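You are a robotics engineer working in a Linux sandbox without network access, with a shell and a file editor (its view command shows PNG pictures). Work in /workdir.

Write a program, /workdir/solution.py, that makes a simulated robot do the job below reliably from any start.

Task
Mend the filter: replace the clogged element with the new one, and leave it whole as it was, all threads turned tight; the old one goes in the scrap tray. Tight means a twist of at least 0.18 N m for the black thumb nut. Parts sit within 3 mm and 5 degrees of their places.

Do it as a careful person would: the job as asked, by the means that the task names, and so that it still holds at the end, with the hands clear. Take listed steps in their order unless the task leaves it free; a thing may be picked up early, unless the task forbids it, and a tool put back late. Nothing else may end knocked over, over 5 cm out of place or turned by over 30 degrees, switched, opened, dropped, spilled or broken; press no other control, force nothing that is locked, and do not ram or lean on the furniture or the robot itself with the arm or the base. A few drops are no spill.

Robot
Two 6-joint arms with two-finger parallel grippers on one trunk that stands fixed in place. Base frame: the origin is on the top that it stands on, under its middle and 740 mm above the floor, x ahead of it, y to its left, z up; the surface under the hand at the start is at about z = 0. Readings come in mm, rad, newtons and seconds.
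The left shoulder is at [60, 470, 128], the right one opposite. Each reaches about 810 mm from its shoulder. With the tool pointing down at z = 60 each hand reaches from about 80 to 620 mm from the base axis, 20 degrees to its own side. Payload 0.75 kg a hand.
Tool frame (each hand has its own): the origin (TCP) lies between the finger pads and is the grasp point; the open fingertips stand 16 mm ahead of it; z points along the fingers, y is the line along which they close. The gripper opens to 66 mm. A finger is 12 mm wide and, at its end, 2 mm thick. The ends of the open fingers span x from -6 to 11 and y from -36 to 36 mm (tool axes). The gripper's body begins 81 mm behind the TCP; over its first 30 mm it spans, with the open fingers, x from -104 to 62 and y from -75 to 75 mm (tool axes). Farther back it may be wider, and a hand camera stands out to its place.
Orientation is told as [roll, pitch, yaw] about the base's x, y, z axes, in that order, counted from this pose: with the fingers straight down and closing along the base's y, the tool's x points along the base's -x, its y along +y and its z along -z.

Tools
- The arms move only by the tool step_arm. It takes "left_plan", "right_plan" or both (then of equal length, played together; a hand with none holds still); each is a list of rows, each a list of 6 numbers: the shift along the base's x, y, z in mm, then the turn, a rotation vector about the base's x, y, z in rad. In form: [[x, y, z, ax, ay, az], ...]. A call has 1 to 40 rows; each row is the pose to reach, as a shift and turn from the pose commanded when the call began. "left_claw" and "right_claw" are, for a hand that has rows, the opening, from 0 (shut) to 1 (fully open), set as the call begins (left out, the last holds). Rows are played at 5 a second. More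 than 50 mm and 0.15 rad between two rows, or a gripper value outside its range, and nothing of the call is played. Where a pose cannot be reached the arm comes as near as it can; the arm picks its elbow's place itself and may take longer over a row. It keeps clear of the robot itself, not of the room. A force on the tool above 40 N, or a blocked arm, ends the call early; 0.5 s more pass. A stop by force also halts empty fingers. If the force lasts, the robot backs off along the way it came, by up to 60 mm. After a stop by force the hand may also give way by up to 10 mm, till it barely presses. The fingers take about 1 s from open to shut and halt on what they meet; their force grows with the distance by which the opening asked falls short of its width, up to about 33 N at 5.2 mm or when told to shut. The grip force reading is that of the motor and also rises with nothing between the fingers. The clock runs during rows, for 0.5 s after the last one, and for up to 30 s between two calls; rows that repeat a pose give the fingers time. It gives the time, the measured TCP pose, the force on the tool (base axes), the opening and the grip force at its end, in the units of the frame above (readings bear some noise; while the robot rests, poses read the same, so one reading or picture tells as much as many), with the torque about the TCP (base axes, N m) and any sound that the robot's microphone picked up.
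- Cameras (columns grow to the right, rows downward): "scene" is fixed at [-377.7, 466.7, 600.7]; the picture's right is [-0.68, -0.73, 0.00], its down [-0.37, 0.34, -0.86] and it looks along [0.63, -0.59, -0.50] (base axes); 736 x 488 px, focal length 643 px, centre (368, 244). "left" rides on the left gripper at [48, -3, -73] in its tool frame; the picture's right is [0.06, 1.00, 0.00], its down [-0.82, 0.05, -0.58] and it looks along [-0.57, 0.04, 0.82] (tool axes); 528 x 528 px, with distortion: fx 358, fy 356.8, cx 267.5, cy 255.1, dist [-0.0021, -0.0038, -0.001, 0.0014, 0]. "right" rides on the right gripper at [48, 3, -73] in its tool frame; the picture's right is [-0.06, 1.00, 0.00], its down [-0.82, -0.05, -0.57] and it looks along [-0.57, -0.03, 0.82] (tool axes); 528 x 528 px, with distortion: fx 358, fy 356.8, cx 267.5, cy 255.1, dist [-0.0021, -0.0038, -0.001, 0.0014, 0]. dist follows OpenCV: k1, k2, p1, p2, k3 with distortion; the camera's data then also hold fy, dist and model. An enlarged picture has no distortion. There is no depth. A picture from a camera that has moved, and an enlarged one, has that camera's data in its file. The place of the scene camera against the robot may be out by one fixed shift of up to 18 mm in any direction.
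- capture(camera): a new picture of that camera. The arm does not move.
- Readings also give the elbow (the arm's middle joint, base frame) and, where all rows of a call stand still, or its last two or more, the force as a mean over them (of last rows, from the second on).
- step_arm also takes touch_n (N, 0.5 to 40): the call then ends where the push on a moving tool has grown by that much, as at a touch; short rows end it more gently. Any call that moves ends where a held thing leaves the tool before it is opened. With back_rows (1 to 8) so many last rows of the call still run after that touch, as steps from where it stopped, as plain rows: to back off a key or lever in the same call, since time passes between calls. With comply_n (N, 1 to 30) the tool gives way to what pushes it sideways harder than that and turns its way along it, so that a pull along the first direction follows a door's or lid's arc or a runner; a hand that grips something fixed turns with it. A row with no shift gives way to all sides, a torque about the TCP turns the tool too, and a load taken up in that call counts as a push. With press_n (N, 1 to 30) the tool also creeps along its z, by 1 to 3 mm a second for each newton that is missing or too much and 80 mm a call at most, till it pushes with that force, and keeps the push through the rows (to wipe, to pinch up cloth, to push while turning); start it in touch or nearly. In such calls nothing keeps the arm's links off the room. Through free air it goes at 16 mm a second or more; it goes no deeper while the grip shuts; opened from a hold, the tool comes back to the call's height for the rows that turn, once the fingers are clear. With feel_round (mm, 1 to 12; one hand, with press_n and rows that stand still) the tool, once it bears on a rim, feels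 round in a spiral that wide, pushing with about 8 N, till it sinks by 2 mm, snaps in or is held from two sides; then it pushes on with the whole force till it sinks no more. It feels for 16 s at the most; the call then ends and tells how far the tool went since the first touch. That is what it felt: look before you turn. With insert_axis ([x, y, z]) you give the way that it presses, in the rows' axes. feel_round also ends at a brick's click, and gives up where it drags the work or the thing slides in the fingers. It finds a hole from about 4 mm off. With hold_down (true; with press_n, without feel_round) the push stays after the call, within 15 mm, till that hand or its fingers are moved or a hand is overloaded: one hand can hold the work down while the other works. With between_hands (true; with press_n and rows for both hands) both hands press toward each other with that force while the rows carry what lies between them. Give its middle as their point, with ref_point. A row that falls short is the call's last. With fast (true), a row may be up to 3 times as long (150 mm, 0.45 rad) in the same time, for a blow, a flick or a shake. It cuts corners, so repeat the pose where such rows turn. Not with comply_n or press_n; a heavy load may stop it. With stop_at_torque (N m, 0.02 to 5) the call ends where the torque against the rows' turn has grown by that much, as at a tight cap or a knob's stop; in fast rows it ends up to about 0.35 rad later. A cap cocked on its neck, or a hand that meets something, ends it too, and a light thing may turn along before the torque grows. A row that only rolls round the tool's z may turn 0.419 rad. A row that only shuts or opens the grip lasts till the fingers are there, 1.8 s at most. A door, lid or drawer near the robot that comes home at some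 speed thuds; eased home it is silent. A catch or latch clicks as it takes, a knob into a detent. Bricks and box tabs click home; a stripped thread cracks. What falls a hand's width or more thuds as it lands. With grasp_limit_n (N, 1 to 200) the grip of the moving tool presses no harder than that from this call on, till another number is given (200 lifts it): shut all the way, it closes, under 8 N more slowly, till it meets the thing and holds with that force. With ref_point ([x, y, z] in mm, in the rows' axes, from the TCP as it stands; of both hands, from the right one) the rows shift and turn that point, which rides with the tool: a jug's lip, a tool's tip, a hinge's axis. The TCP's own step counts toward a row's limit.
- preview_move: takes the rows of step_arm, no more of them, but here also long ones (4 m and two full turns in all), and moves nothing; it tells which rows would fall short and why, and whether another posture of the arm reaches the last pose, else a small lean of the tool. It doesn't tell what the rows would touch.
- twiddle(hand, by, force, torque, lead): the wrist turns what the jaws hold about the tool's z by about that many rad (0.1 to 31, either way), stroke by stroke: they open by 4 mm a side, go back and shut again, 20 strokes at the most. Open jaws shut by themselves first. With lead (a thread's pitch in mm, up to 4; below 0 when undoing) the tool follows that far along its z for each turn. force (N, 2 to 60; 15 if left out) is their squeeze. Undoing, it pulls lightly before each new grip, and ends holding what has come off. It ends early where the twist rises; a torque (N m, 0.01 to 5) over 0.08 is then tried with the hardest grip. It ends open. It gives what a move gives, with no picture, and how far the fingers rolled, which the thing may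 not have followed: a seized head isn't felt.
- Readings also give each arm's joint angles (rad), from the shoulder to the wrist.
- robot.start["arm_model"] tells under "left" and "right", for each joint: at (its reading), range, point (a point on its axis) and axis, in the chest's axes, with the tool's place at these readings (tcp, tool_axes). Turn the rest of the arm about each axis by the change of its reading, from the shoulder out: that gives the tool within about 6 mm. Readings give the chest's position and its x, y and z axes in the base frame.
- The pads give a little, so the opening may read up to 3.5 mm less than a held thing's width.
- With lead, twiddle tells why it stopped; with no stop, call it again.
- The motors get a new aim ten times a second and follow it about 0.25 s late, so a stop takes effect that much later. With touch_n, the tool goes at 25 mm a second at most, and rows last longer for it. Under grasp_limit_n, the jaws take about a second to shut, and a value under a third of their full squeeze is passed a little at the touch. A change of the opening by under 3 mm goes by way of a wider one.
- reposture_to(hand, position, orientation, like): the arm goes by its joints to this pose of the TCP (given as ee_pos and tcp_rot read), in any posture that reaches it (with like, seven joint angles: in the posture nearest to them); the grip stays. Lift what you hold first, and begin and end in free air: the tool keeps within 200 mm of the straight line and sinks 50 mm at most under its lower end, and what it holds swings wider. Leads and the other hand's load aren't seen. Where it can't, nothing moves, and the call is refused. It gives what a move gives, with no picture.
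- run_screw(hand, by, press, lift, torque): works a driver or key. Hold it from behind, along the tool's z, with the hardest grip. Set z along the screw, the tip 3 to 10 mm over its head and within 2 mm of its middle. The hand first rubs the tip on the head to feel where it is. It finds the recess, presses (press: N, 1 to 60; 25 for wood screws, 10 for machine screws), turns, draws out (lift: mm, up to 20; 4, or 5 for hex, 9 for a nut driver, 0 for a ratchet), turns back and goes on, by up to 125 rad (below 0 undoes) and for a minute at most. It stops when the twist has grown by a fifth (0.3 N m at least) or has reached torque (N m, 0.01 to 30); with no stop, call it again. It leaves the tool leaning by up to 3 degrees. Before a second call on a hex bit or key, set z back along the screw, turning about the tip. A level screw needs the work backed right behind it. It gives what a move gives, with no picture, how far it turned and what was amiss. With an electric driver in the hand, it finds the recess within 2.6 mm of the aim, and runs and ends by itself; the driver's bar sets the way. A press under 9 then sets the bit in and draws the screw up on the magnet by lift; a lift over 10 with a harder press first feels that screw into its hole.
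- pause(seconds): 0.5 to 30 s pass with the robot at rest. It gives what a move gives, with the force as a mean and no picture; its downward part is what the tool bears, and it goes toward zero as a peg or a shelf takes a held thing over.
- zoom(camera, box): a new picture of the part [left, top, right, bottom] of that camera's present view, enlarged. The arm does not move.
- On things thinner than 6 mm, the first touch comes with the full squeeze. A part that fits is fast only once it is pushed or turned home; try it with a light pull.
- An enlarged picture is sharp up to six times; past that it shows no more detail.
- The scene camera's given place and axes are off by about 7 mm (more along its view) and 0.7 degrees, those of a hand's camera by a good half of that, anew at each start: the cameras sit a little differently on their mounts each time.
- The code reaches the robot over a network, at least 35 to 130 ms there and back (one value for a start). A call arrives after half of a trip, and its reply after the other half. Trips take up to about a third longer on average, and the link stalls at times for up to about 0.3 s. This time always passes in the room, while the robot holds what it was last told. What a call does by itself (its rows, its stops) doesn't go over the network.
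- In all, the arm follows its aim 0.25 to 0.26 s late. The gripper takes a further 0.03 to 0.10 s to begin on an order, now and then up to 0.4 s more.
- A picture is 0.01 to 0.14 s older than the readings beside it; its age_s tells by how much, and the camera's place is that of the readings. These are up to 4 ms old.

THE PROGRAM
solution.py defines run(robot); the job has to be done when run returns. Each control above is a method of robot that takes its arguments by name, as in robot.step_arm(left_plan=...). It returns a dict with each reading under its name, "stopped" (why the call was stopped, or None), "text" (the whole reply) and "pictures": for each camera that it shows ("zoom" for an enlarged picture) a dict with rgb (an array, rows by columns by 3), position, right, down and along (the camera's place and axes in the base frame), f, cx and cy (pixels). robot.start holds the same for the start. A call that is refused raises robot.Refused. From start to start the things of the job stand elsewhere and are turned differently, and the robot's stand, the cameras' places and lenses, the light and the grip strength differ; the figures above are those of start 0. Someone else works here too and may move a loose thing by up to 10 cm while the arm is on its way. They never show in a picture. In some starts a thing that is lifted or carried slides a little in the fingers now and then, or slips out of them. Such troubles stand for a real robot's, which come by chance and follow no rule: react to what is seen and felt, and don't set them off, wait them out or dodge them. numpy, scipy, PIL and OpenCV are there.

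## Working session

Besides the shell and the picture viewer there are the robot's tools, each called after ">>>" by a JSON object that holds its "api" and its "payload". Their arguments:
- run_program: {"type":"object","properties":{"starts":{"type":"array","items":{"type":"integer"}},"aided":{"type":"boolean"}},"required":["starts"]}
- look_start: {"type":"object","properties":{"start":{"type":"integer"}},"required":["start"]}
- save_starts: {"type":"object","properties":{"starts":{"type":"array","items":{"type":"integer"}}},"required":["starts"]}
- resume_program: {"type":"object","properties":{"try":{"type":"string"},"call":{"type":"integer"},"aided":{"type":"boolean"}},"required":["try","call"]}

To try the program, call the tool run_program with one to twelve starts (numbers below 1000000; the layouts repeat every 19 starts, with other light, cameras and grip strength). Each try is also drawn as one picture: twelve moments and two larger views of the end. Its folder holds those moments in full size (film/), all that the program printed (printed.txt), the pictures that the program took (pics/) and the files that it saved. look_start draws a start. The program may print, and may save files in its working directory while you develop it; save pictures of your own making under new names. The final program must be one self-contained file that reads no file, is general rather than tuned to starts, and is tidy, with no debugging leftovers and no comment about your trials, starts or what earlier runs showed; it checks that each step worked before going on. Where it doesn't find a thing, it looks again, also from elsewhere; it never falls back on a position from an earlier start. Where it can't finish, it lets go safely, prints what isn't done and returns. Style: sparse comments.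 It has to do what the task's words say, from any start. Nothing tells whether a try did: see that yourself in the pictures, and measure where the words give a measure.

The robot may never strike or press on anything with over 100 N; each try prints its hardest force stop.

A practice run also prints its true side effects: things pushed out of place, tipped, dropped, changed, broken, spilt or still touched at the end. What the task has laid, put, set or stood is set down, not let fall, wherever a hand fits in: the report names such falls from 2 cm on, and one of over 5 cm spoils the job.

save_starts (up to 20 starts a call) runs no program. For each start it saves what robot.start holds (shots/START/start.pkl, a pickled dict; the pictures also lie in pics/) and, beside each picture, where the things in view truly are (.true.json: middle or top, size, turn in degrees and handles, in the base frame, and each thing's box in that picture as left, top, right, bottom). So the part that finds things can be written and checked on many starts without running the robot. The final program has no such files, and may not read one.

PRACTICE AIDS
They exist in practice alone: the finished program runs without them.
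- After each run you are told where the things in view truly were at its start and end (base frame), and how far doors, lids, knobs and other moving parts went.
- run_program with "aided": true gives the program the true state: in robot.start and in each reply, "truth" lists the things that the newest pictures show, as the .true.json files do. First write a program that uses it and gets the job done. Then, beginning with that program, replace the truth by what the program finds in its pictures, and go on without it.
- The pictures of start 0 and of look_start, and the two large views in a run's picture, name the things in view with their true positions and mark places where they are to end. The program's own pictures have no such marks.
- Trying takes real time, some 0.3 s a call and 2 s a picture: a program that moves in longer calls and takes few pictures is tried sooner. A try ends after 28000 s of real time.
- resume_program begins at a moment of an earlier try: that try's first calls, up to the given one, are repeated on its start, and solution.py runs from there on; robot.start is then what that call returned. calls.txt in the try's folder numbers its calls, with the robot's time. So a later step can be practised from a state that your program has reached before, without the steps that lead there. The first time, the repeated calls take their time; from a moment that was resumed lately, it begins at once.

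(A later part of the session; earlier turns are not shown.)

```bash
cd /workdir; sed -n 420,622p src/c_job.py; cat dev/hooks.py
```

```text
                self.find_tray(arm)
            elif norm(self.tray - place) < 15 and self.set_down(arm, place + UP * 4, rotation):
                return
        raise Trouble("the way into the scrap tray is not free")

    def scrapped(self, arm, part):
        near = not part.fitted and norm(flat(part.top - self.tray)) < 110
        return near and self.spy_tray(arm, arm.look()) and norm(flat(part.top - self.tray)) < 70

    # On the rod

    def check_grip(self, arm):
        tilt, offset = (0.07, 2.5) if arm.load is self.nut else (0.26, 12)
        if arm.load_axis[2] > -np.cos(tilt) or abs(arm.load_top[0]) > offset or arm.load_top[2] > 9:
            raise Trouble(f"the {arm.load.name} needs a better grip")

    def line_up_load(self, arm, mouth, roll=None):
        """Holds the load's hole, so far above its foot, just over the rod's tip. Gives the foot's place at the touch."""
        part, rotation, foot = arm.load, pointing_down(self.yaw), self.centre + UP * (ROD_TIP - mouth)
        self.check_grip(arm)
        self.travel(arm, *arm.pose_for(self.centre + UP * (ROD_TIP + 24), rotation))
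        self.take_bearings(arm)
        if not arm.measure_load():
            raise Trouble(f"the {part.name} is not seen clearly in the fingers")
        self.check_grip(arm)
        if roll is not None:
            arm.roll(roll - arm.joints()[5])
            rotation = arm.pose()[1]
        hole = arm.load_top - arm.load_axis * (part.height - mouth)
        if mouth:
            arm.settle(*arm.pose_for(self.centre + UP * (ROD_TIP + 12), rotation), 2, 6, hole)
        arm.go(*arm.pose_for(foot + UP * 7, rotation), pace=8)
        arm.settle(*arm.pose_for(foot + UP * 6, rotation), 0.4, 2.5, hole)
        trail(self, arm, 'aimed', hole)  #D
        return foot, rotation

    def put_on(self, arm, part):
        """Takes a part and slides it down the rod onto its seat."""
        self.take(arm, part)
        seat = self.centre + UP * (part.seat - part.height)
        for _ in range(3):
            _, rotation = self.line_up_load(arm, part.height - 3 if part is self.bowl else 0)
            for _ in range(3):
                arm.go(*arm.pose_for(seat - UP * 6, rotation), pace=3, touch_n=12)
                if arm.foot_height() > seat[2] + 3.5:
                    arm.measure_load()
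                trail(self, arm, f'pushed {arm.foot_height() - seat[2]:.1f}')  #D
                if arm.foot_height() < seat[2] + 3.5:
                    return self.release(arm)
                arm.feel_round()
                trail(self, arm, f'felt {arm.foot_height() - seat[2]:.1f}')  #D
            arm.rise(ROD_TIP + 14 - arm.foot_height(), pace=8)
        raise Trouble(f"the {part.name} does not go onto the rod")

    def seated(self, _, part):
        return part.fitted and part.top[2] < part.seat + (4 if part is self.nut else 3)

    def held_by_thread(self, arm, start):
        arm.rise(4, pace=2.5)
        trail(self, arm, 'pulled')  #D
        return arm.pose()[0][2] < start + 3

    def start_thread(self, arm):
        for _ in range(4):
            foot, rotation = self.line_up_load(arm, 0, -self.STROKE / 2)
            for _ in range(2):
                if arm.foot_height() > ROD_TIP + 2.5:
                    arm.go(*arm.pose_for(foot - UP * 6, rotation), pace=2, touch_n=10)
                    trail(self, arm, f'touched {arm.foot_height():.1f}')  #D
            arm.rise(-1)
            binds = arm.roll(self.STROKE, stop_at_torque=0.2)
            trail(self, arm, 'turned')  #D
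            if binds:
                log('! binds')  #D
                arm.roll(-self.STROKE / 2 - 0.2 - arm.joints()[5])
            if self.held_by_thread(arm, arm.pose()[0][2]):
                arm.take_aim()
                self.nut.fitted, self.nut.top = True, self.centre + UP * (ROD_TIP + self.nut.height - 2)
                return
            log('! thread missed')  #D
            arm.rise(15)
        raise Trouble("the nut does not take the thread")

    def reach_nut(self, arm):
        """Brings the open fingers round the nut on the rod."""
        self.nut.top, rotation = self.centre + UP * self.nut.top[2], pointing_down(self.yaw)
        arm.settle(self.nut.top + UP * 25, rotation, 1.5, 6)
        arm.go(self.nut.top + UP * 2, rotation, pace=10)

    def regrip_nut(self, arm, roll):
        arm.load = None
        arm.claw(46)
        arm.roll(roll - arm.joints()[5])
        rotation = arm.pose()[1]
        rotation = onto(rotation[:, 2], -UP) @ rotation
        arm.settle(self.grip_position(self.nut, rotation), rotation, 0.9, 1.8)
        self.grasp(arm, self.nut)
        trail(self, arm, 'gripped')  #D

    def undo_nut(self, arm):
        nut, loose, self.tight = self.nut, ROD_TIP + self.nut.height - 1, False
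        self.reach_nut(arm)
        nut.top[2] = max(nut.top[2], nut.seat)
        for _ in range(14):
            self.regrip_nut(arm, self.STROKE / 2)
            nut.top[2] = min(nut.top[2] + PITCH * self.STROKE / (2 * np.pi), loose)
            nearly_off, start = nut.top[2] > loose - 1.8, arm.pose()[0][2]
            if nearly_off:
                arm.rise(1)
            arm.roll(-self.STROKE)
            trail(self, arm, 'turned')  #D
            if nearly_off and not self.held_by_thread(arm, start + 0.8):
                return
        raise Trouble("the nut does not come off")

    def turn_home(self, arm):
        """One stroke on the nut; where it resists, goes on by small steps. Tells whether it is tight."""
        self.regrip_nut(arm, -self.STROKE / 2)
        stopped, firm = arm.roll(self.STROKE, pace=0.2, stop_at_torque=0.12), 0
        trail(self, arm, 'turned')  #D
        while stopped and arm.joints()[5] < self.STROKE / 2:
            arm.roll(0.08)
            log('   twist', arm.twist().round(2), arm.joints()[5].round(2))  #D
            firm = firm + 1 if arm.twist() > 0.8 * self.TWIST else 0
            if arm.twist() > self.TWIST or firm > 12:
                return True
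        return False

    def tighten_nut(self, arm):
        nut = self.nut
        for _ in range(14):
            if self.turn_home(arm):
                self.tight = nut.top[2] < nut.seat + 3
                self.release(arm)
                if self.tight:
                    return
                self.take(arm, nut)
                break
            nut.top[2] = max(nut.top[2] - PITCH * self.STROKE / (2 * np.pi), nut.seat)
        raise Trouble("the nut does not run home")

    def screw_on(self, arm, nut):
        if nut.fitted and not self.tight:
            self.reach_nut(arm)
        else:
            self.take(arm, nut)
            self.start_thread(arm)
        self.tighten_nut(arm)

    def take(self, arm, part):
        if part is self.nut and part.fitted:
            self.undo_nut(arm)
        else:
            self.pick(arm, part)
        self.lift(arm)

    def take_off(self, arm, part):
        self.take(arm, part)
        self.park(arm)

    # The steps

    def prepare(self):
        for arm in (self.left, self.right):
            arm.take_aim()
            self.rest(arm)
            if not arm.measure_mount():
                arm.go(arm.pose()[0] - [40, 0, 0])
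                arm.measure_mount()
        self.find_filter(self.right)
        for view, middle in itertools.islice(self.lookouts(self.right), 5):
            if self.new.top is None:
                self.new.top = next(iter(self.spy(view, self.new, middle, 240, 0.45)), None)

    def bring(self, arm, part, step, arrived):
        """Repeats a step until the part is seen where it belongs."""
        for _ in range(7):
            try:
                self.let_go(arm)
                self.find(arm, part)
                if arrived(arm, part):
                    return
                step(arm, part)
            except (Trouble, self.rig.robot.Refused) as trouble:
                log('! trouble', trouble, brief(self, part))  #D
                print(f"Looking again: {trouble}.")
        raise Trouble(f"the {part.name} did not get to its place")

    def remove(self, part):
        self.bring(self.right, part, self.take_off, lambda *_: not part.fitted)

    def discard(self):
        self.rest(self.right)
        self.square_up(self.left, self.old)
        self.find_tray(self.left)
        self.bring(self.left, self.old, self.scrap, self.scrapped)
        self.rest(self.left)

    def fit(self, part):
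        self.bring(self.right, part, self.put_on, self.seated)

    def fasten(self):
        self.bring(self.right, self.nut, self.screw_on, lambda *args: self.tight and self.seated(*args))
import pickle as _pk, numpy as _np, time as _time
_np.set_printoptions(suppress=True,linewidth=200,precision=2)
LOG=[]; PX=None
LF=open('log.txt','w')
def _f(x):
    if isinstance(x,(list,tuple)): return ' '.join(map(_f,x))
    if isinstance(x,(float,_np.floating)): return f'{x:.2f}'
    if isinstance(x,_np.ndarray) and x.ndim==1: return '['+' '.join(f'{v:.1f}' for v in x)+']'
    return str(x)
def log(*a):
    a=[_f(x) for x in a]
    print(f'[{PX.n if PX else 0}]',*a,flush=True,file=LF)
    if str(a[0]).startswith(('TROUBLE','DONE','!')): print(f'[{PX.n}]',*a)
def keep(tag,**k): LOG.append((tag,dict(k,n=PX.n)))
NAMES={'thumb nut':'black thumb nut','bowl':'clear filter bowl','clogged element':'clogged element','new element':'element'}
def truth_of(job,part):
    return [('T',t['centre'],t['tilt'],t['yaw']) for t in PX.truth if t['name']==NAMES[part.name] and 'centre' in t]
def brief(job,part): return ' '.join(f'T{_np.array(c).astype(int)} tilt {t} yaw {y}' for _,c,t,y in truth_of(job,part))
def trail(job,arm,tag,point=_np.zeros(3)):
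    p,r=arm.pose(); log('  ',tag,p+r@point-job.centre,'tilt',r[:2,2]*57.3,'q5',arm.joints()[5].round(2),'F',arm.read('ft_force'),_f(list(arm.read('moment'))),arm.read('opening'),brief(job,arm.load) if arm.load else '','t',job.rig.state['t'])
class Proxy:
    def __init__(s,r):
        global PX
        s._r=r; s.start=r.start; s.Refused=r.Refused; s.n=0; s.truth=r.start.get('truth',[]); PX=s
    def __getattr__(s,name):
        def f(**k):
            res=getattr(s._r,name)(**k); s.n+=1
            if 'truth' in res: s.truth=res['truth']
            LOG.append((name,dict(n=s.n,args=k,res={a:b for a,b in res.items() if a!='pictures'})))
            if name not in('capture','zoom'):
                extra=[l for l in res['text'].split('\n') if l and not l.startswith(('left_','right_','chest','t:','left joints','right joints'))]
                if res.get('stopped') or extra: log('>>',name,{a:b for a,b in k.items() if 'plan' not in a},'->',str(res.get('stopped'))[:95],[e for e in extra if not e.startswith(('stopped','stops so','hardest'))])
            return res
        return f
def dump(): _pk.dump(LOG,open('log.pkl','wb'))
def snap(job,tag):
    import copy
    st=dict(job={k:v for k,v in job.__dict__.items() if k not in('rig','table','right','left','nut','bowl','old','new','parts')},table=job.table.state,
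      parts=[{k:v for k,v in p.__dict__.items() if k in('top','axis','fitted')} for p in job.parts],
      arms=[dict({k:v for k,v in a.__dict__.items() if k not in('rig','eye','load')},eye=a.eye and a.eye.__dict__,load=a.load and job.parts.index(a.load)) for a in(job.right,job.left)])
    LOG.append(('snap',dict(n=PX.n,tag=tag,st=copy.deepcopy(st)))); log('=== stage',tag)
def restore(job,run,n):
    st=[k for t,k in _pk.load(open(f'/workdir/runs/{run}/log.pkl','rb')) if t=='snap' and k['n']==n][-1]['st']
    job.__dict__.update(st['job']); job.table.state=st['table']
    for p,d in zip(job.parts,st['parts']): p.__dict__.update(d)
    for a,d in zip((job.right,job.left),st['arms']):
        e,l=d.pop('eye'),d.pop('load'); a.__dict__.update(d); a.load=None if l is None else job.parts[l]
        a.eye=e and View(e['picture'],e['position'],e['axes'])
    PX.n=n
```

```bash
cd /workdir; cat src/a_vision.py; cat dev/lg.sh; cat dev/r1.py; cat dev/sh.py
```

```text
"""Replaces the clogged element of the vacuum filter. Lengths are in mm, angles in rad."""
import contextlib
import itertools
from dataclasses import dataclass, replace

import cv2
import numpy as np
from scipy import ndimage
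from scipy.spatial import Delaunay
from scipy.spatial.transform import Rotation

UP = np.array([0.0, 0.0, 1.0])
DOWN = np.diag([-1.0, 1.0, -1.0])
SCREWS = np.array([[x, y, 11.0] for x in (-35, 35) for y in (-50, 50)])
ROD_TIP = 123.4
PITCH = 1.0
STANDING = (2, 2, 2, 0.01, 0.01, 0.01)
SHADES = {"dark": (-0.8, -0.8, -0.8), "blue": (-1.5, -1.5, 3), "pale": (3, -6, 3), "clear": (5, -10, 5),
          "orange": (1.5, -1.5, 0)}


@dataclass(eq=False)
class Part:
    """A round part. Its pose is the middle of its top and the axis that points out of the top.

    Its figure serves to find it and its edges to measure it. Each entry is a cylinder: radius, depths of its two
    ends, the stretches of its outline that show, and the shade by which the inside stands out.
    """
    name: str
    width: float
    height: float
    seat: float
    grip_depth: float
    figure: tuple
    edges: tuple
    bright_caps: bool = None
    fitted: bool = True
    top: np.ndarray = None

    def extent(self, top, axis):
        ring = heading(np.arange(8) * np.pi / 4) @ onto(UP, axis).T * self.width * 0.55
        return np.vstack([top + ring, top - axis * self.height + ring])


CAP = (19.85, 0.5, 3.6, "upper lower", "blue")
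NEW_ELEMENT = Part("new element", width=39.0, height=56.0, seat=107.0, grip_depth=17.0, bright_caps=True, fitted=False,
                   figure=(CAP, (19.5, 0.5, 56.0, "upper lower sides", "pale")),
                   edges=(CAP, (19.85, 3.6, 55.6, "lower", "blue"),
                          (5.1, 0.0, 0.0, "ring", "any"), (4.1, 1.0, 1.0, "ring", "any")))
OLD_ELEMENT = replace(NEW_ELEMENT, name="clogged element", grip_depth=12.0, bright_caps=False, fitted=True, figure=(CAP,))
BOWL = Part("bowl", width=57.0, height=72.0, seat=116.0, grip_depth=17.0,
            figure=((28.0, 2.5, 72.0, "upper lower sides", "clear"),),
            edges=((25.5, 0.0, 0.0, "ring", "any"), (29.0, 4.0, 4.0, "ring", "any"), (3.75, 0.0, 0.0, "ring", "any"),
                   (26.3, 8.0, 8.0, "upper", "any"), (28.95, 4.0, 72.0, "lower", "any"), (28.6, 4.0, 72.0, "sides", "any")))
NUT = Part("thumb nut", width=29.0, height=19.0, seat=135.0, grip_depth=0.0,
           figure=((14.5, 0.9, 12.0, "upper lower", "dark"), (14.5, 0.9, 12.0, "upper lower", "pale")),
           edges=((15.0, 0.9, 13.0, "upper", "dark"), (14.75, 0.9, 13.0, "lower", "any"),
                  (3.4, 0.6, 0.6, "ring", "any"), (4.05, 0.0, 0.0, "ring", "any")))


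class Trouble(Exception):
    pass


def turn(vector):
    return Rotation.from_rotvec(vector).as_matrix()


def turn_of(matrix):
    return Rotation.from_matrix(matrix).as_rotvec()


def norm(v):
    return np.linalg.norm(v, axis=-1)


def unit(v):
    return v / np.maximum(norm(v), 1e-9)[..., None]


def dot(a, b):
    return (a * b).sum(-1)


def flat(v):
    return v * [1, 1, 0]


def heading(angle):
    return np.stack([np.cos(angle), np.sin(angle), np.zeros_like(angle)], -1)


def pointing_down(yaw, lean=0.0):
    return turn(UP * yaw) @ turn([0, -lean, 0]) @ DOWN


def onto(a, b):
    """The least rotation that takes the direction a to b."""
    across = np.cross(a, b)
    return turn(unit(across) * np.arctan2(norm(across), a @ b))


def lattice(*ranges):
    return np.stack(np.meshgrid(*ranges, indexing="ij"), -1)


def level_grid(centre, half, step):
    a = np.arange(-half, half + step / 2, step)
    return centre + lattice(a, a, [0.0])[:, :, 0]


def best_motion(points, normals, gaps, pivot, sigma, scale, gone=0.0):
    """The shift and turn about the pivot that move points by the gaps along their normals, heedless of strays."""
    rows, x = np.c_[normals, np.cross(points - pivot, normals)] * sigma, np.zeros(6)
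    for width in (8, 4, 2, 1, 1, 1):
        weight = 1 / ((width * scale) ** 2 + (rows @ x - gaps) ** 2)
        x = np.linalg.solve(rows.T @ (rows * weight[:, None]) + np.eye(6), rows.T @ (weight * gaps) - gone / sigma)
    return x * sigma


class View:
    """A picture with its camera, and the pose and opening of the fingers that stand in it."""

    def __init__(self, picture, position=None, axes=None, hand=None):
        self.picture, self.hand = picture, hand
        self.position = np.array(picture["position"], float) if position is None else position
        self.axes = np.c_[picture["right"], picture["down"], picture["along"]] if axes is None else axes
        self.focal = np.array([picture["f"], picture.get("fy", picture["f"])])
        self.centre = np.array([picture["cx"], picture["cy"]])
        self.size = np.array(picture["rgb"].shape[1::-1])

    def moved(self, shift, rotation, pivot):
        def carry(point):
            return pivot + shift + rotation @ (point - pivot)
        hand = self.hand and (carry(self.hand[0]), rotation @ self.hand[1], self.hand[2])
        return View(self.picture, carry(self.position), rotation @ self.axes, hand)

    def project(self, points):
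        local = (points - self.position) @ self.axes
        x, y = (local[..., i] / np.maximum(local[..., 2], 1.0) for i in (0, 1))
        k1, k2, p1, p2 = self.picture.get("dist", np.zeros(4))[:4]
        r = np.minimum(x * x + y * y, 2.0)
        gain = 1 + r * (k1 + r * k2)
        return self.centre + self.focal * np.stack([x * gain + 2 * p1 * x * y + p2 * (r + 2 * x * x),
                                                    y * gain + 2 * p2 * x * y + p1 * (r + 2 * y * y)], -1)

    def pixel_size(self, point):
        return max((point - self.position) @ self.axes[:, 2], 1.0) / self.focal[0]

    def shows(self, points):
        pixels = self.project(points)
        seen = np.all((pixels > 2) & (pixels < self.size - 2), -1)
        if self.hand:
            tcp, rotation, opening = self.hand
            eye, ray = (self.position - tcp) @ rotation, (points - self.position) @ rotation
            for x in (12, -4):
                way = (x - eye[0]) / np.minimum(ray[..., 0], -1e-3)
                hit = eye + ray * way[..., None]
                seen &= (way > 1) | (hit[..., 2] > 18) | (abs(hit[..., 1]) < opening / 2 - 1.5)
        return seen

    def colours(self, points, blur=0.7):
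        pixels = (self.project(points) - 0.5).reshape(-1, 2).T[::-1]
        image = cv2.GaussianBlur(self.picture["rgb"].astype(np.float32), (0, 0), blur)
        values = [ndimage.map_coordinates(image[..., i], pixels, order=1, mode="nearest") for i in range(3)]
        return np.stack(values, -1).reshape(points.shape)

    def contrast(self, shade, points, outward, span):
        """How much the shade falls across each point of an outline; about 1 at a plain edge."""
        blur = np.clip(0.3 * span / self.pixel_size(points.reshape(-1, 3).mean(0)), 0.7, 6)
        pair = self.colours(np.stack([points - span * outward, points + span * outward]), blur)
        return measure(shade, pair[0] - pair[1]) / (pair.mean((0, -1)) + 15)

    def edges(self, shade, points, outward, reach):
        """How far out from each point of an outline the picture's edge lies, and how strong it is."""
        pixel = self.pixel_size(points.mean(0))
        step = max(reach / 16, pixel / 2)
        offsets = np.arange(-21, 22) * step
        profile = self.colours(points[:, None] + offsets[:, None] * outward[:, None], max(0.7, step / pixel))
        slope = measure(shade, -6 * ndimage.gaussian_filter1d(profile, 1.2, order=1, axis=1))
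        slope /= profile.mean((1, 2))[:, None] + 15
        near = np.maximum(1 - 0.6 * (offsets / reach) ** 2, 0)
        best = (np.sqrt(np.maximum(slope, 0)) * near)[:, 1:-1].argmax(1) + 1
        a, b, c = (slope[np.arange(len(best)), best + i] for i in (-1, 0, 1))
        return offsets[best] + step * np.clip(0.5 * (a - c) / np.minimum(a - 2 * b + c, -1e-9), -1, 1), b


def measure(shade, colours):
    return 6 * norm(colours) if shade == "any" else colours @ np.array(SHADES[shade], np.float32)


def outline(eye, top, axis, radius, start, end, stretches, count):
    """Points on the outline of cylinders as seen from the eye, and the outward directions there."""
    top, axis = top[..., None, :], axis[..., None, :]
    height = dot(eye - top, axis)
    radial = eye - top - height[..., None] * axis
    front, side = unit(radial), unit(np.cross(axis, radial))
    graze = np.arccos(np.minimum(radius / np.maximum(norm(radial), 1e-6), 1))
    t = (np.arange(count) + 0.5) / count * 2 - 1
    near, far = t * graze, np.pi + t * (np.pi - graze)
    points, outward = [], []
    for stretch in stretches.split():
        angle, depth = {"upper": (np.where(height > -start, far, near), start),
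                        "lower": (np.where(height < -end, far, near), end),
                        "sides": (np.sign(t) * graze, (start + abs(t) * (end - start))[:, None]),
                        "ring": (np.pi * t + 0 * graze, start)}[stretch]
        spoke = np.cos(angle)[..., None] * front + np.sin(angle)[..., None] * side
        point = top - depth * axis + radius * spoke
        normal = spoke
        if stretch != "sides":
            normal = unit(np.cross(np.cross(axis, spoke), point - eye))
            away = spoke if stretch == "ring" else spoke + axis * (1e-3 if stretch == "upper" else -1e-3)
            normal = normal * np.sign(dot(normal, away))[..., None]
        points.append(point)
        outward.append(normal)
    return np.concatenate(points, -2), np.concatenate(outward, -2)


def trace(view, edges, top, axis, reach, faint=0.15):
    """The edges that the picture shows near a part's pose: points, normals, gaps, and how many were looked for."""
    found, wanted = [], 0
    for radius, start, end, stretches, shade in edges:
        points, outward = outline(view.position, top, axis, radius, start, end, stretches, 36)
        gaps, strength = view.edges(shade, points, outward, min(reach, radius / 2))
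        seen = view.shows(points) & view.shows(points + outward)
        spread = norm(np.gradient(view.project(points), axis=0)) > 0.3
        found.append(np.c_[points, outward, gaps][seen & spread & (strength > faint)])
        wanted += seen.sum()
    found = np.vstack(found)
    return found[:, :3], found[:, 3:6], found[:, 6], wanted


def refine(view, edges, top, axis, sigma):
    """Fits a part's pose to the picture; also gives the share of its edges that agree."""
    gone, fine = np.zeros(6), 0.12 + 0.3 * view.pixel_size(top)
    for reach in np.geomspace(3.0, 4 * fine, 4):
        points, normals, gaps, _ = trace(view, edges, top, axis, reach)
        motion = best_motion(points, normals, gaps, top, np.array(sigma, float), max(fine, reach / 8), gone)
        top, axis, gone = top + motion[:3], turn(motion[3:]) @ axis, gone + motion
    _, _, gaps, wanted = trace(view, edges, top, axis, 8 * fine, 0.25)
    return top, axis, np.sum(abs(gaps) < 2 * fine + 0.1) / max(wanted, 60)


def likeness(view, figure, tops, axes, span, count=8):
    """How well a figure stands out at each of many poses, up to 1."""
    scores = []
    for *cylinder, shade in figure:
        points, outward = outline(view.position, tops, axes, *cylinder, count)
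        seen = view.shows(points)
        score = np.clip(view.contrast(shade, points, outward, span), -0.5, 1)
        scores.append((score * seen).sum(-1) / np.maximum(seen.sum(-1), 0.8 * seen.shape[-1]))
    return np.mean(scores, 0)


def best_poses(view, figure, tops, axes, step, count):
    """Those of the given poses at which a figure stands out most, well apart and best first, with their scores."""
    tops, axes = (a.reshape(-1, 3) for a in np.broadcast_arrays(tops, axes))
    score, seen, found = np.zeros(len(tops)), view.shows(tops), []
    if seen.any():
        score[seen] = likeness(view, figure, tops[seen], axes[seen], *((0.6, 16) if step <= 1 else (0.9 * step, 8)))
    while len(found) < count and score.max() > 0.2:
        best = score.argmax()
        found.append((tops[best], axes[best], score[best]))
        score[norm(tops - tops[best]) + 40 * norm(axes - axes[best]) < 4 * step] = 0
    return found


def locate(view, part, tops, axes, step, sigma=STANDING):
    """Poses near the given ones where the part may be: top, axis and share of agreeing edges; best first."""
    fits = []
    for top, axis, _ in best_poses(view, part.edges if step <= 1 else part.figure, tops, axes, step, 5):
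        top, axis, share = refine(view, part.edges, top, axis, sigma)
        red, _, blue = np.median(view.colours(top + 13 * heading(np.arange(7)) @ onto(UP, axis).T), 0)
        if part.bright_caps in (None, blue - red > 85):
            fits.append((top, axis, share))
    return sorted(fits, key=lambda fit: -fit[2])


def find_mount(view, opening):
    """How far a hand camera (view in tool axes) truly sits from its given place, told by the open fingers."""
    y, points, outward = opening / 2, [], []
    for side in ([1, -1, 1], [1, 1, 1]):
        for a, b, count in (([7.95, y, 16], [-0.35, y, 16], 10), ([-1.6, y, 14.5], [-5.35, y, -8], 16),
                            ([13.35, y + 5.3, -2], [9.35, y + 0.55, 14.5], 16)):
            line = np.linspace(a, b, count) * side
            points.append(line)
            outward.append(unit(np.cross(line - view.position, line[-1] - line[0])) * side[1])
    points, outward = np.vstack(points), np.vstack(outward)
    span = np.arange(-12, 12.1, 1.0)
    shifts = lattice(span, span, span[::2]).reshape(-1, 3)
    mount = shifts[np.clip(view.contrast("dark", points - shifts[:, None], outward, 0.8), -0.5, 0.5).mean(1).argmax()]
    for reach in (1.4, 0.9, 0.6):
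        gaps, strength = view.edges("dark", points - mount, outward, reach)
        good = strength > 0.15
        mount = mount - best_motion(points[good], outward[good], gaps[good], 0.0,
                                    np.array([4, 4, 5, 1e-6, 1e-6, 1e-6]), 0.12, np.r_[-mount, 0, 0, 0])[:3]
    return mount, np.mean(good & (abs(gaps) < 0.3))


def screw_spots(view, centre, half):
    """Places on the level of the plate's screws that look like a bright ring round a dark hole, and how much so."""
    step = 0.25
    grid = level_grid(flat(centre) + UP * SCREWS[0, 2], half, step)
    grey = view.colours(grid, 0.5).mean(2)
    r = np.hypot(*np.mgrid[-14:15, -14:15]) * step
    window = ((r < 3.3) / np.sum(r < 3.3)).astype(np.float32)
    ring = np.interp(r, [1.5, 2.4], [0, 1]).astype(np.float32)
    ring -= (ring * window).sum()
    ring /= np.sqrt((ring ** 2 * window).sum())
    spread = cv2.filter2D(grey ** 2, -1, window) - cv2.filter2D(grey, -1, window) ** 2
    match = cv2.filter2D(grey, -1, ring * window) / np.sqrt(np.maximum(spread, 0) + 9)
    peaks = np.argwhere(((match == ndimage.maximum_filter(match, 9)) & (match > 0.78))[1:-1, 1:-1]) + 1
    spots = []
    for i, j in peaks[np.argsort(-match[tuple(peaks.T)])[:14]]:
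        fine = [0.5 * (a - c) / min(a - 2 * b + c, -1e-9) for a, b, c in (match[i - 1:i + 2, j], match[i, j - 1:j + 2])]
        spots.append([*(grid[i, j, :2] + step * np.array(fine)), match[i, j]])
    return np.array(spots).reshape(-1, 3)


def match_screws(spots, screws, slack, swing):
    """Pairs of a screw and the spot where it shows, for the pattern shifted and turned within the given bounds."""
    seen, model = spots[:, 0] + 1j * spots[:, 1], screws[:, 0] + 1j * screws[:, 1]
    best, pairs = 0.0, []
    for (i, j), (a, b) in itertools.product(itertools.permutations(range(len(seen)), 2),
                                            itertools.combinations(range(4), 2)):
        spin = (seen[j] - seen[i]) / (model[b] - model[a])
        placed = (model - model[a]) * spin + seen[i]
        shift = abs(placed.mean() - model.mean())
        if abs(abs(spin) - 1) > 0.12 or abs(np.angle(spin)) > swing or shift > slack:
            continue
        gaps = abs(placed[:, None] - seen)
        hits = [(k, gaps[k].argmin()) for k in range(4) if gaps[k].min() < min(5, slack)]
        score = sum(spots[n, 2] for _, n in hits) - shift / 100
        if score > best:
            best, pairs = score, [(screws[k], np.r_[spots[n, :2], screws[k, 2]]) for k, n in hits]
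    return pairs


def line_up(eye, pairs, pivot, sigma, scale):
    """The shift and turn about the pivot that put each pair's first point on the line of sight to its second."""
    model, seen = (np.array(points) for points in zip(*pairs))
    rays = unit(seen - eye)
    across = unit(np.cross(rays, [1.0, 0, 0]))
    normals = np.vstack([across, np.cross(rays, across)])
    shift, rotation = np.zeros(3), np.eye(3)
    for width in (30, 10, 3, 1, 1):
        points = np.tile((model - pivot) @ rotation.T + pivot + shift, (2, 1))
        gaps = dot(eye - points, normals)
        motion = best_motion(points, normals, gaps, pivot + shift, sigma, width * scale, np.r_[shift, turn_of(rotation)])
        shift, rotation = shift + motion[:3], turn(motion[3:]) @ rotation
    return shift, rotation, abs(gaps).max()
#!/bin/bash
# lg.sh run from to
awk -v a=${2:-0} -v b=${3:-9999} '{n=substr($1,2)+0; if(n>=a&&n<=b) print}' /workdir/runs/$1/log.txt | grep -v "settle\|grasp " | sed 's/stopped in row/stop/; s/(right hand): //; s/(left hand): //; s/the force on the tool changed by as much as was asked.*got//; s/the force on the tool changed by as.*/touch/; s/  */ /g' | cut -c1-170
def setup(robot,run,n,start=0):
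    job=Job.__new__(Job); robot.start.setdefault('arm_model',_pk.load(open(f'/workdir/shots/{start%19}/start.pkl','rb'))['arm_model']); job.__init__(robot); restore(job,run,n); return job
def peek(job,arm,tag,point=np.zeros(3)):
    job.rig.robot.zoom(camera=arm.side,box=[220,200,320,300]); trail(job,arm,tag,point)
exec(open('/workdir/dev/ana2.py').read())
def V(k): d=k['view']; return View(d['picture'],d['position'],d['axes'],d['hand'])
def views(run,name=None): return [k for t,k in load(run) if t=='view' and (name is None or k['name']==name)]
PARTS={p.name:p for p in(NUT,BOWL,OLD_ELEMENT,NEW_ELEMENT)}
def plain(k,size=400): return label(cv2.resize((255*(k['view']['picture']['rgb']/255.)**.7).astype(np.uint8),(size,size),interpolation=cv2.INTER_AREA),f"{k['n']} {k['name']} {k.get('part','')}")
if __name__=='__main__':
    ks=[k for k in views(sys.argv[1]) if len(sys.argv)<3 or k['name'] in sys.argv[2:] or str(k['n']) in sys.argv[2:]]
    save([plain(k,380) for k in ks],min(4,len(ks)))
```

```bash
cd /workdir; ls runs | tail -14; grep -n ">>" runs/027_start61/log.txt | grep -v "changed by as much" | cut -c1-200 | head -20; grep "^\[[0-9]*\] \(!\|mount\|filter at\|===\)" runs/027_start61/log.txt | cut -c1-150
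```

```text
026_start51
026_start54
027_start61
027_start62
027_start64
027_start65
027_start67
027_start68
027_start70
027_start71
027_start73
027_start74
027_start76
027_start82
193:[249] >> step_arm {'touch_n': 10} -> stopped in row 6 (right hand): the force on the tool passed its limit at 40 N (the readings are 
194:[250] >> reposture_to {'hand': 'right', 'position': [153.38886263880417, -6.967860910499525, 154.02431982131844], 'orientation': [-0.0380580751071522, 0.015605755735317528, -2.328865925609759], 'l
196:[251] >> step_arm {} -> None 
197:[252] >> step_arm {'stop_at_torque': 0.2} -> None 
199:[253] >> step_arm {} -> None 
201:[254] >> reposture_to {'hand': 'right', 'position': [152.20537244181048, -6.94725140645221, 152.82340005981794], 'orientation': [-0.0048131147869656665, 0.040968127958554756, -1.2359845953468744],
202:[255] >> step_arm {'right_claw': 0.696969696969697} -> None 
203:[256] >> step_arm {} -> None 
205:[257] >> step_arm {} -> None 
207:[258] >> step_arm {'right_claw': 0.0} -> None 
210:[259] >> step_arm {'stop_at_torque': 0.12} -> None 
212:[260] >> step_arm {'right_claw': 0.696969696969697} -> None 
213:[261] >> step_arm {} -> None 
215:[262] >> step_arm {'right_claw': 0.0} -> None 
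218:[263] >> step_arm {'stop_at_torque': 0.12} -> None 
220:[264] >> step_arm {'right_claw': 0.696969696969697} -> None 
221:[265] >> step_arm {} -> None 
223:[266] >> step_arm {'right_claw': 0.0} -> None 
226:[267] >> step_arm {'stop_at_torque': 0.12} -> None 
228:[268] >> step_arm {'right_claw': 0.696969696969697} -> None 
[3] mount left [0.1 -0.5 -2.3] 0.69
[5] mount left [-0.0 -0.4 -2.5] 0.69
[8] mount right [-0.3 0.4 11.2] 0.94
[12] filter at [152.8 -10.7 0.0] 3.06
[14] filter at [152.6 -11.5 -0.0] 2.92
[24] === stage prepared
[94] === stage nut off
[124] === stage bowl off
[160] === stage scrapped
[194] === stage new on
[219] === stage bowl on
[301] === stage nut on
```

```bash
cd /workdir; sed -n 175,202p runs/027_start61/log.txt | cut -c1-260; grep -h "\] mount" runs/02[67]_*/log.txt | awk '{print $3,$4,$5,$6,$7,$8}' | tr '\n' ';'
```

```text
[227]       settle [1.2 3.3 2.7] [0.6 -0.2 0.1]
[228]       settle [0.4 1.8 1.4] [0.5 -0.1 0.2]
[229]       settle [-0.8 -1.3 1.2] [-0.1 0.1 0.2]
[230]       settle [-0.7 -1.3 1.1] [-0.1 0.1 0.2]
[231]       settle [0.8 -0.6 1.1] [0.1 -0.4 0.1]
[232]       settle [0.2 0.5 1.1] [0.4 -0.2 0.0]
[233] grasp thumb nut 28.3
[237]    filter 4 [0.1 -0.0 0.1] [-0.0 -0.0 -0.0] 0.02
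[238]    load thumb nut [0.9 -0.1 -1.8] [-0.1 0.2] 0.86 T[158 -11 157] tilt 1 yaw -95.0
[240]       settle [-0.5 -0.5 -4.2] [-0.4 0.1 -0.2]
[241]       settle [0.8 0.3 -1.2] [-0.2 -0.2 -0.2]
[242]       settle [0.7 0.1 -0.7] [-0.3 -0.1 -0.2]
[243]       settle [0.6 0.1 -0.5] [-0.3 -0.1 -0.2]
[244]       settle [-1.0 -1.0 0.1] [-0.6 0.3 -0.2]
[245]       settle [-0.4 0.9 2.4] [0.2 0.1 -0.2]
[246]       settle [-0.3 -0.4 3.1] [-0.0 0.2 -0.3]
[247]       settle [0.4 0.4 2.2] [0.3 -0.1 -0.2]
[248]    aimed [0.2 2.4 128.7] tilt [0.2 0.3] q5 -2.60 F [-0.4 1.2 1.7] -0.03 0.05 -0.02 28.3 T[155  -8 137] tilt 1 yaw 130.0 t 445.00
[249] >> step_arm {'touch_n': 10} -> stopped in row 6 (right hand): the force on the tool passed its limit at 40 N (the readings are 
[250] >> reposture_to {'hand': 'right', 'position': [153.38886263880417, -6.967860910499525, 154.02431982131844], 'orientation': [-0.0380580751071522, 0.015605755735317528, -2.328865925609759], 'like': [1.361, 0.4, 0.0, 1.299, 0.024, 1.435, -2.597]} -> None 
[250]    touched 123.1 [0.7 1.2 140.3] tilt [0.3 0.2] q5 -2.60 F [1.3 1.9 -1.7] 0.02 0.08 0.02 28.2 T[155 -10 132] tilt 0 yaw 135.0 t 447.40
[251] >> step_arm {} -> None 
[252] >> step_arm {'stop_at_torque': 0.2} -> None 
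[252]    turned [-0.6 1.4 139.0] tilt [0.4 0.2] q5 2.59 F [-0.1 -3.8 2.6] -0.19 0.24 0.00 28.2 T[155 -10 131] tilt 0 yaw -162.0 t 451.50
[253] >> step_arm {} -> None 
[253]    pulled [-0.5 1.2 139.1] tilt [0.2 0.2] q5 2.59 F [-1.0 -2.4 -21.0] 0.30 -0.01 0.00 28.2 T[155 -10 131] tilt 0 yaw -162.0 t 452.60
[254] >> reposture_to {'hand': 'right', 'position': [152.20537244181048, -6.94725140645221, 152.82340005981794], 'orientation': [-0.0048131147869656665, 0.040968127958554756, -1.2359845953468744], 'like': [1.363, 0.4, 0.0, 1.302, 0.026, 1.431, 2.595]} -> None 
[255] >> step_arm {'right_claw': 0.696969696969697} -> None 
left [-5.3 -0.3 -5.4] 0.95 ;right [1.9 2.5 -8.9] 1.00 ;left [-1.8 -0.3 -4.3] 0.73 ;right [2.0 -3.3 -3.0] 0.99 ;left [3.8 -0.2 2.0] 0.95 ;right [0.2 1.4 2.2] 0.88 ;left [-1.2 0.2 4.3] 1.00 ;right [-7.7 -0.1 5.7] 1.00 ;left [-2.9 0.3 -0.5] 0.93 ;right [-1.3 2.1 1.0] 1.00 ;left [-1.5 -2.8 -1.3] 0.99 ;right [1.0 3.3 1.2] 0.76 ;left [-2.7 4.3 7.2] 0.94 ;right [1.6 2.3 3.9] 0.94 ;left [-4.1 1.6 0.5] 0.99 ;right [-0.1 1.1 0.3] 0.88 ;left [2.7 1.6 -6.7] 1.00 ;right [-0.3 3.2 2.4] 1.00 ;left [1.8 1.3 -2.0] 0.85 ;right [-3.4 1.0 -1.2] 1.00 ;left [-3.4 2.1 0.1] 0.71 ;right [1.5 -1.9 -2.5] 1.00 ;left [-0.8 5.4 2.0] 0.80 ;right [-2.2 1.9 -4.8] 0.71 ;left [0.1 -0.5 -2.3] 0.69 ;left [-0.0 -0.4 -2.5] 0.69 ;right [-0.3 0.4 11.2] 0.94 ;left [-1.7 -2.7 6.7] 0.87 ;right [-1.9 -4.6 -1.6] 1.00 ;left [0.4 0.3 -2.3] 1.00 ;right [-5.7 -1.1 3.5] 0.99 ;left [2.2 2.6 -2.3] 0.49 ;left [1.5 2.3 -5.2] 0.98 ;right [1.7 -1.3 2.3] 1.00 ;left [1.8 -2.7 0.8] 0.86 ;right [-3.6 1.9 -2.7] 1.00 ;left [-1.8 4.5 1.6] 0.99 ;right [-1.4 0.0 4.4] 1.00 ;left [5.3 -9.2 -3.2] 0.99 ;right [-2.8 1.5 0.1] 1.00 ;left [-4.3 3.1 -1.2] 0.86 ;right [-0.1 -2.0 0.1] 0.80 ;left [2.1 0.2 -1.8] 0.95 ;right [1.8 0.5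 -1.8] 1.00 ;left [-2.4 -0.5 -1.2] 0.99 ;right [4.0 0.8 -7.2] 1.00 ;left [7.2 -2.3 0.5] 0.94 ;right [1.4 -4.4 -4.9] 0.96 ;left [-2.4 -0.5 1.0] 0.77 ;right [0.8 1.0 -1.3] 0.79 ;
```

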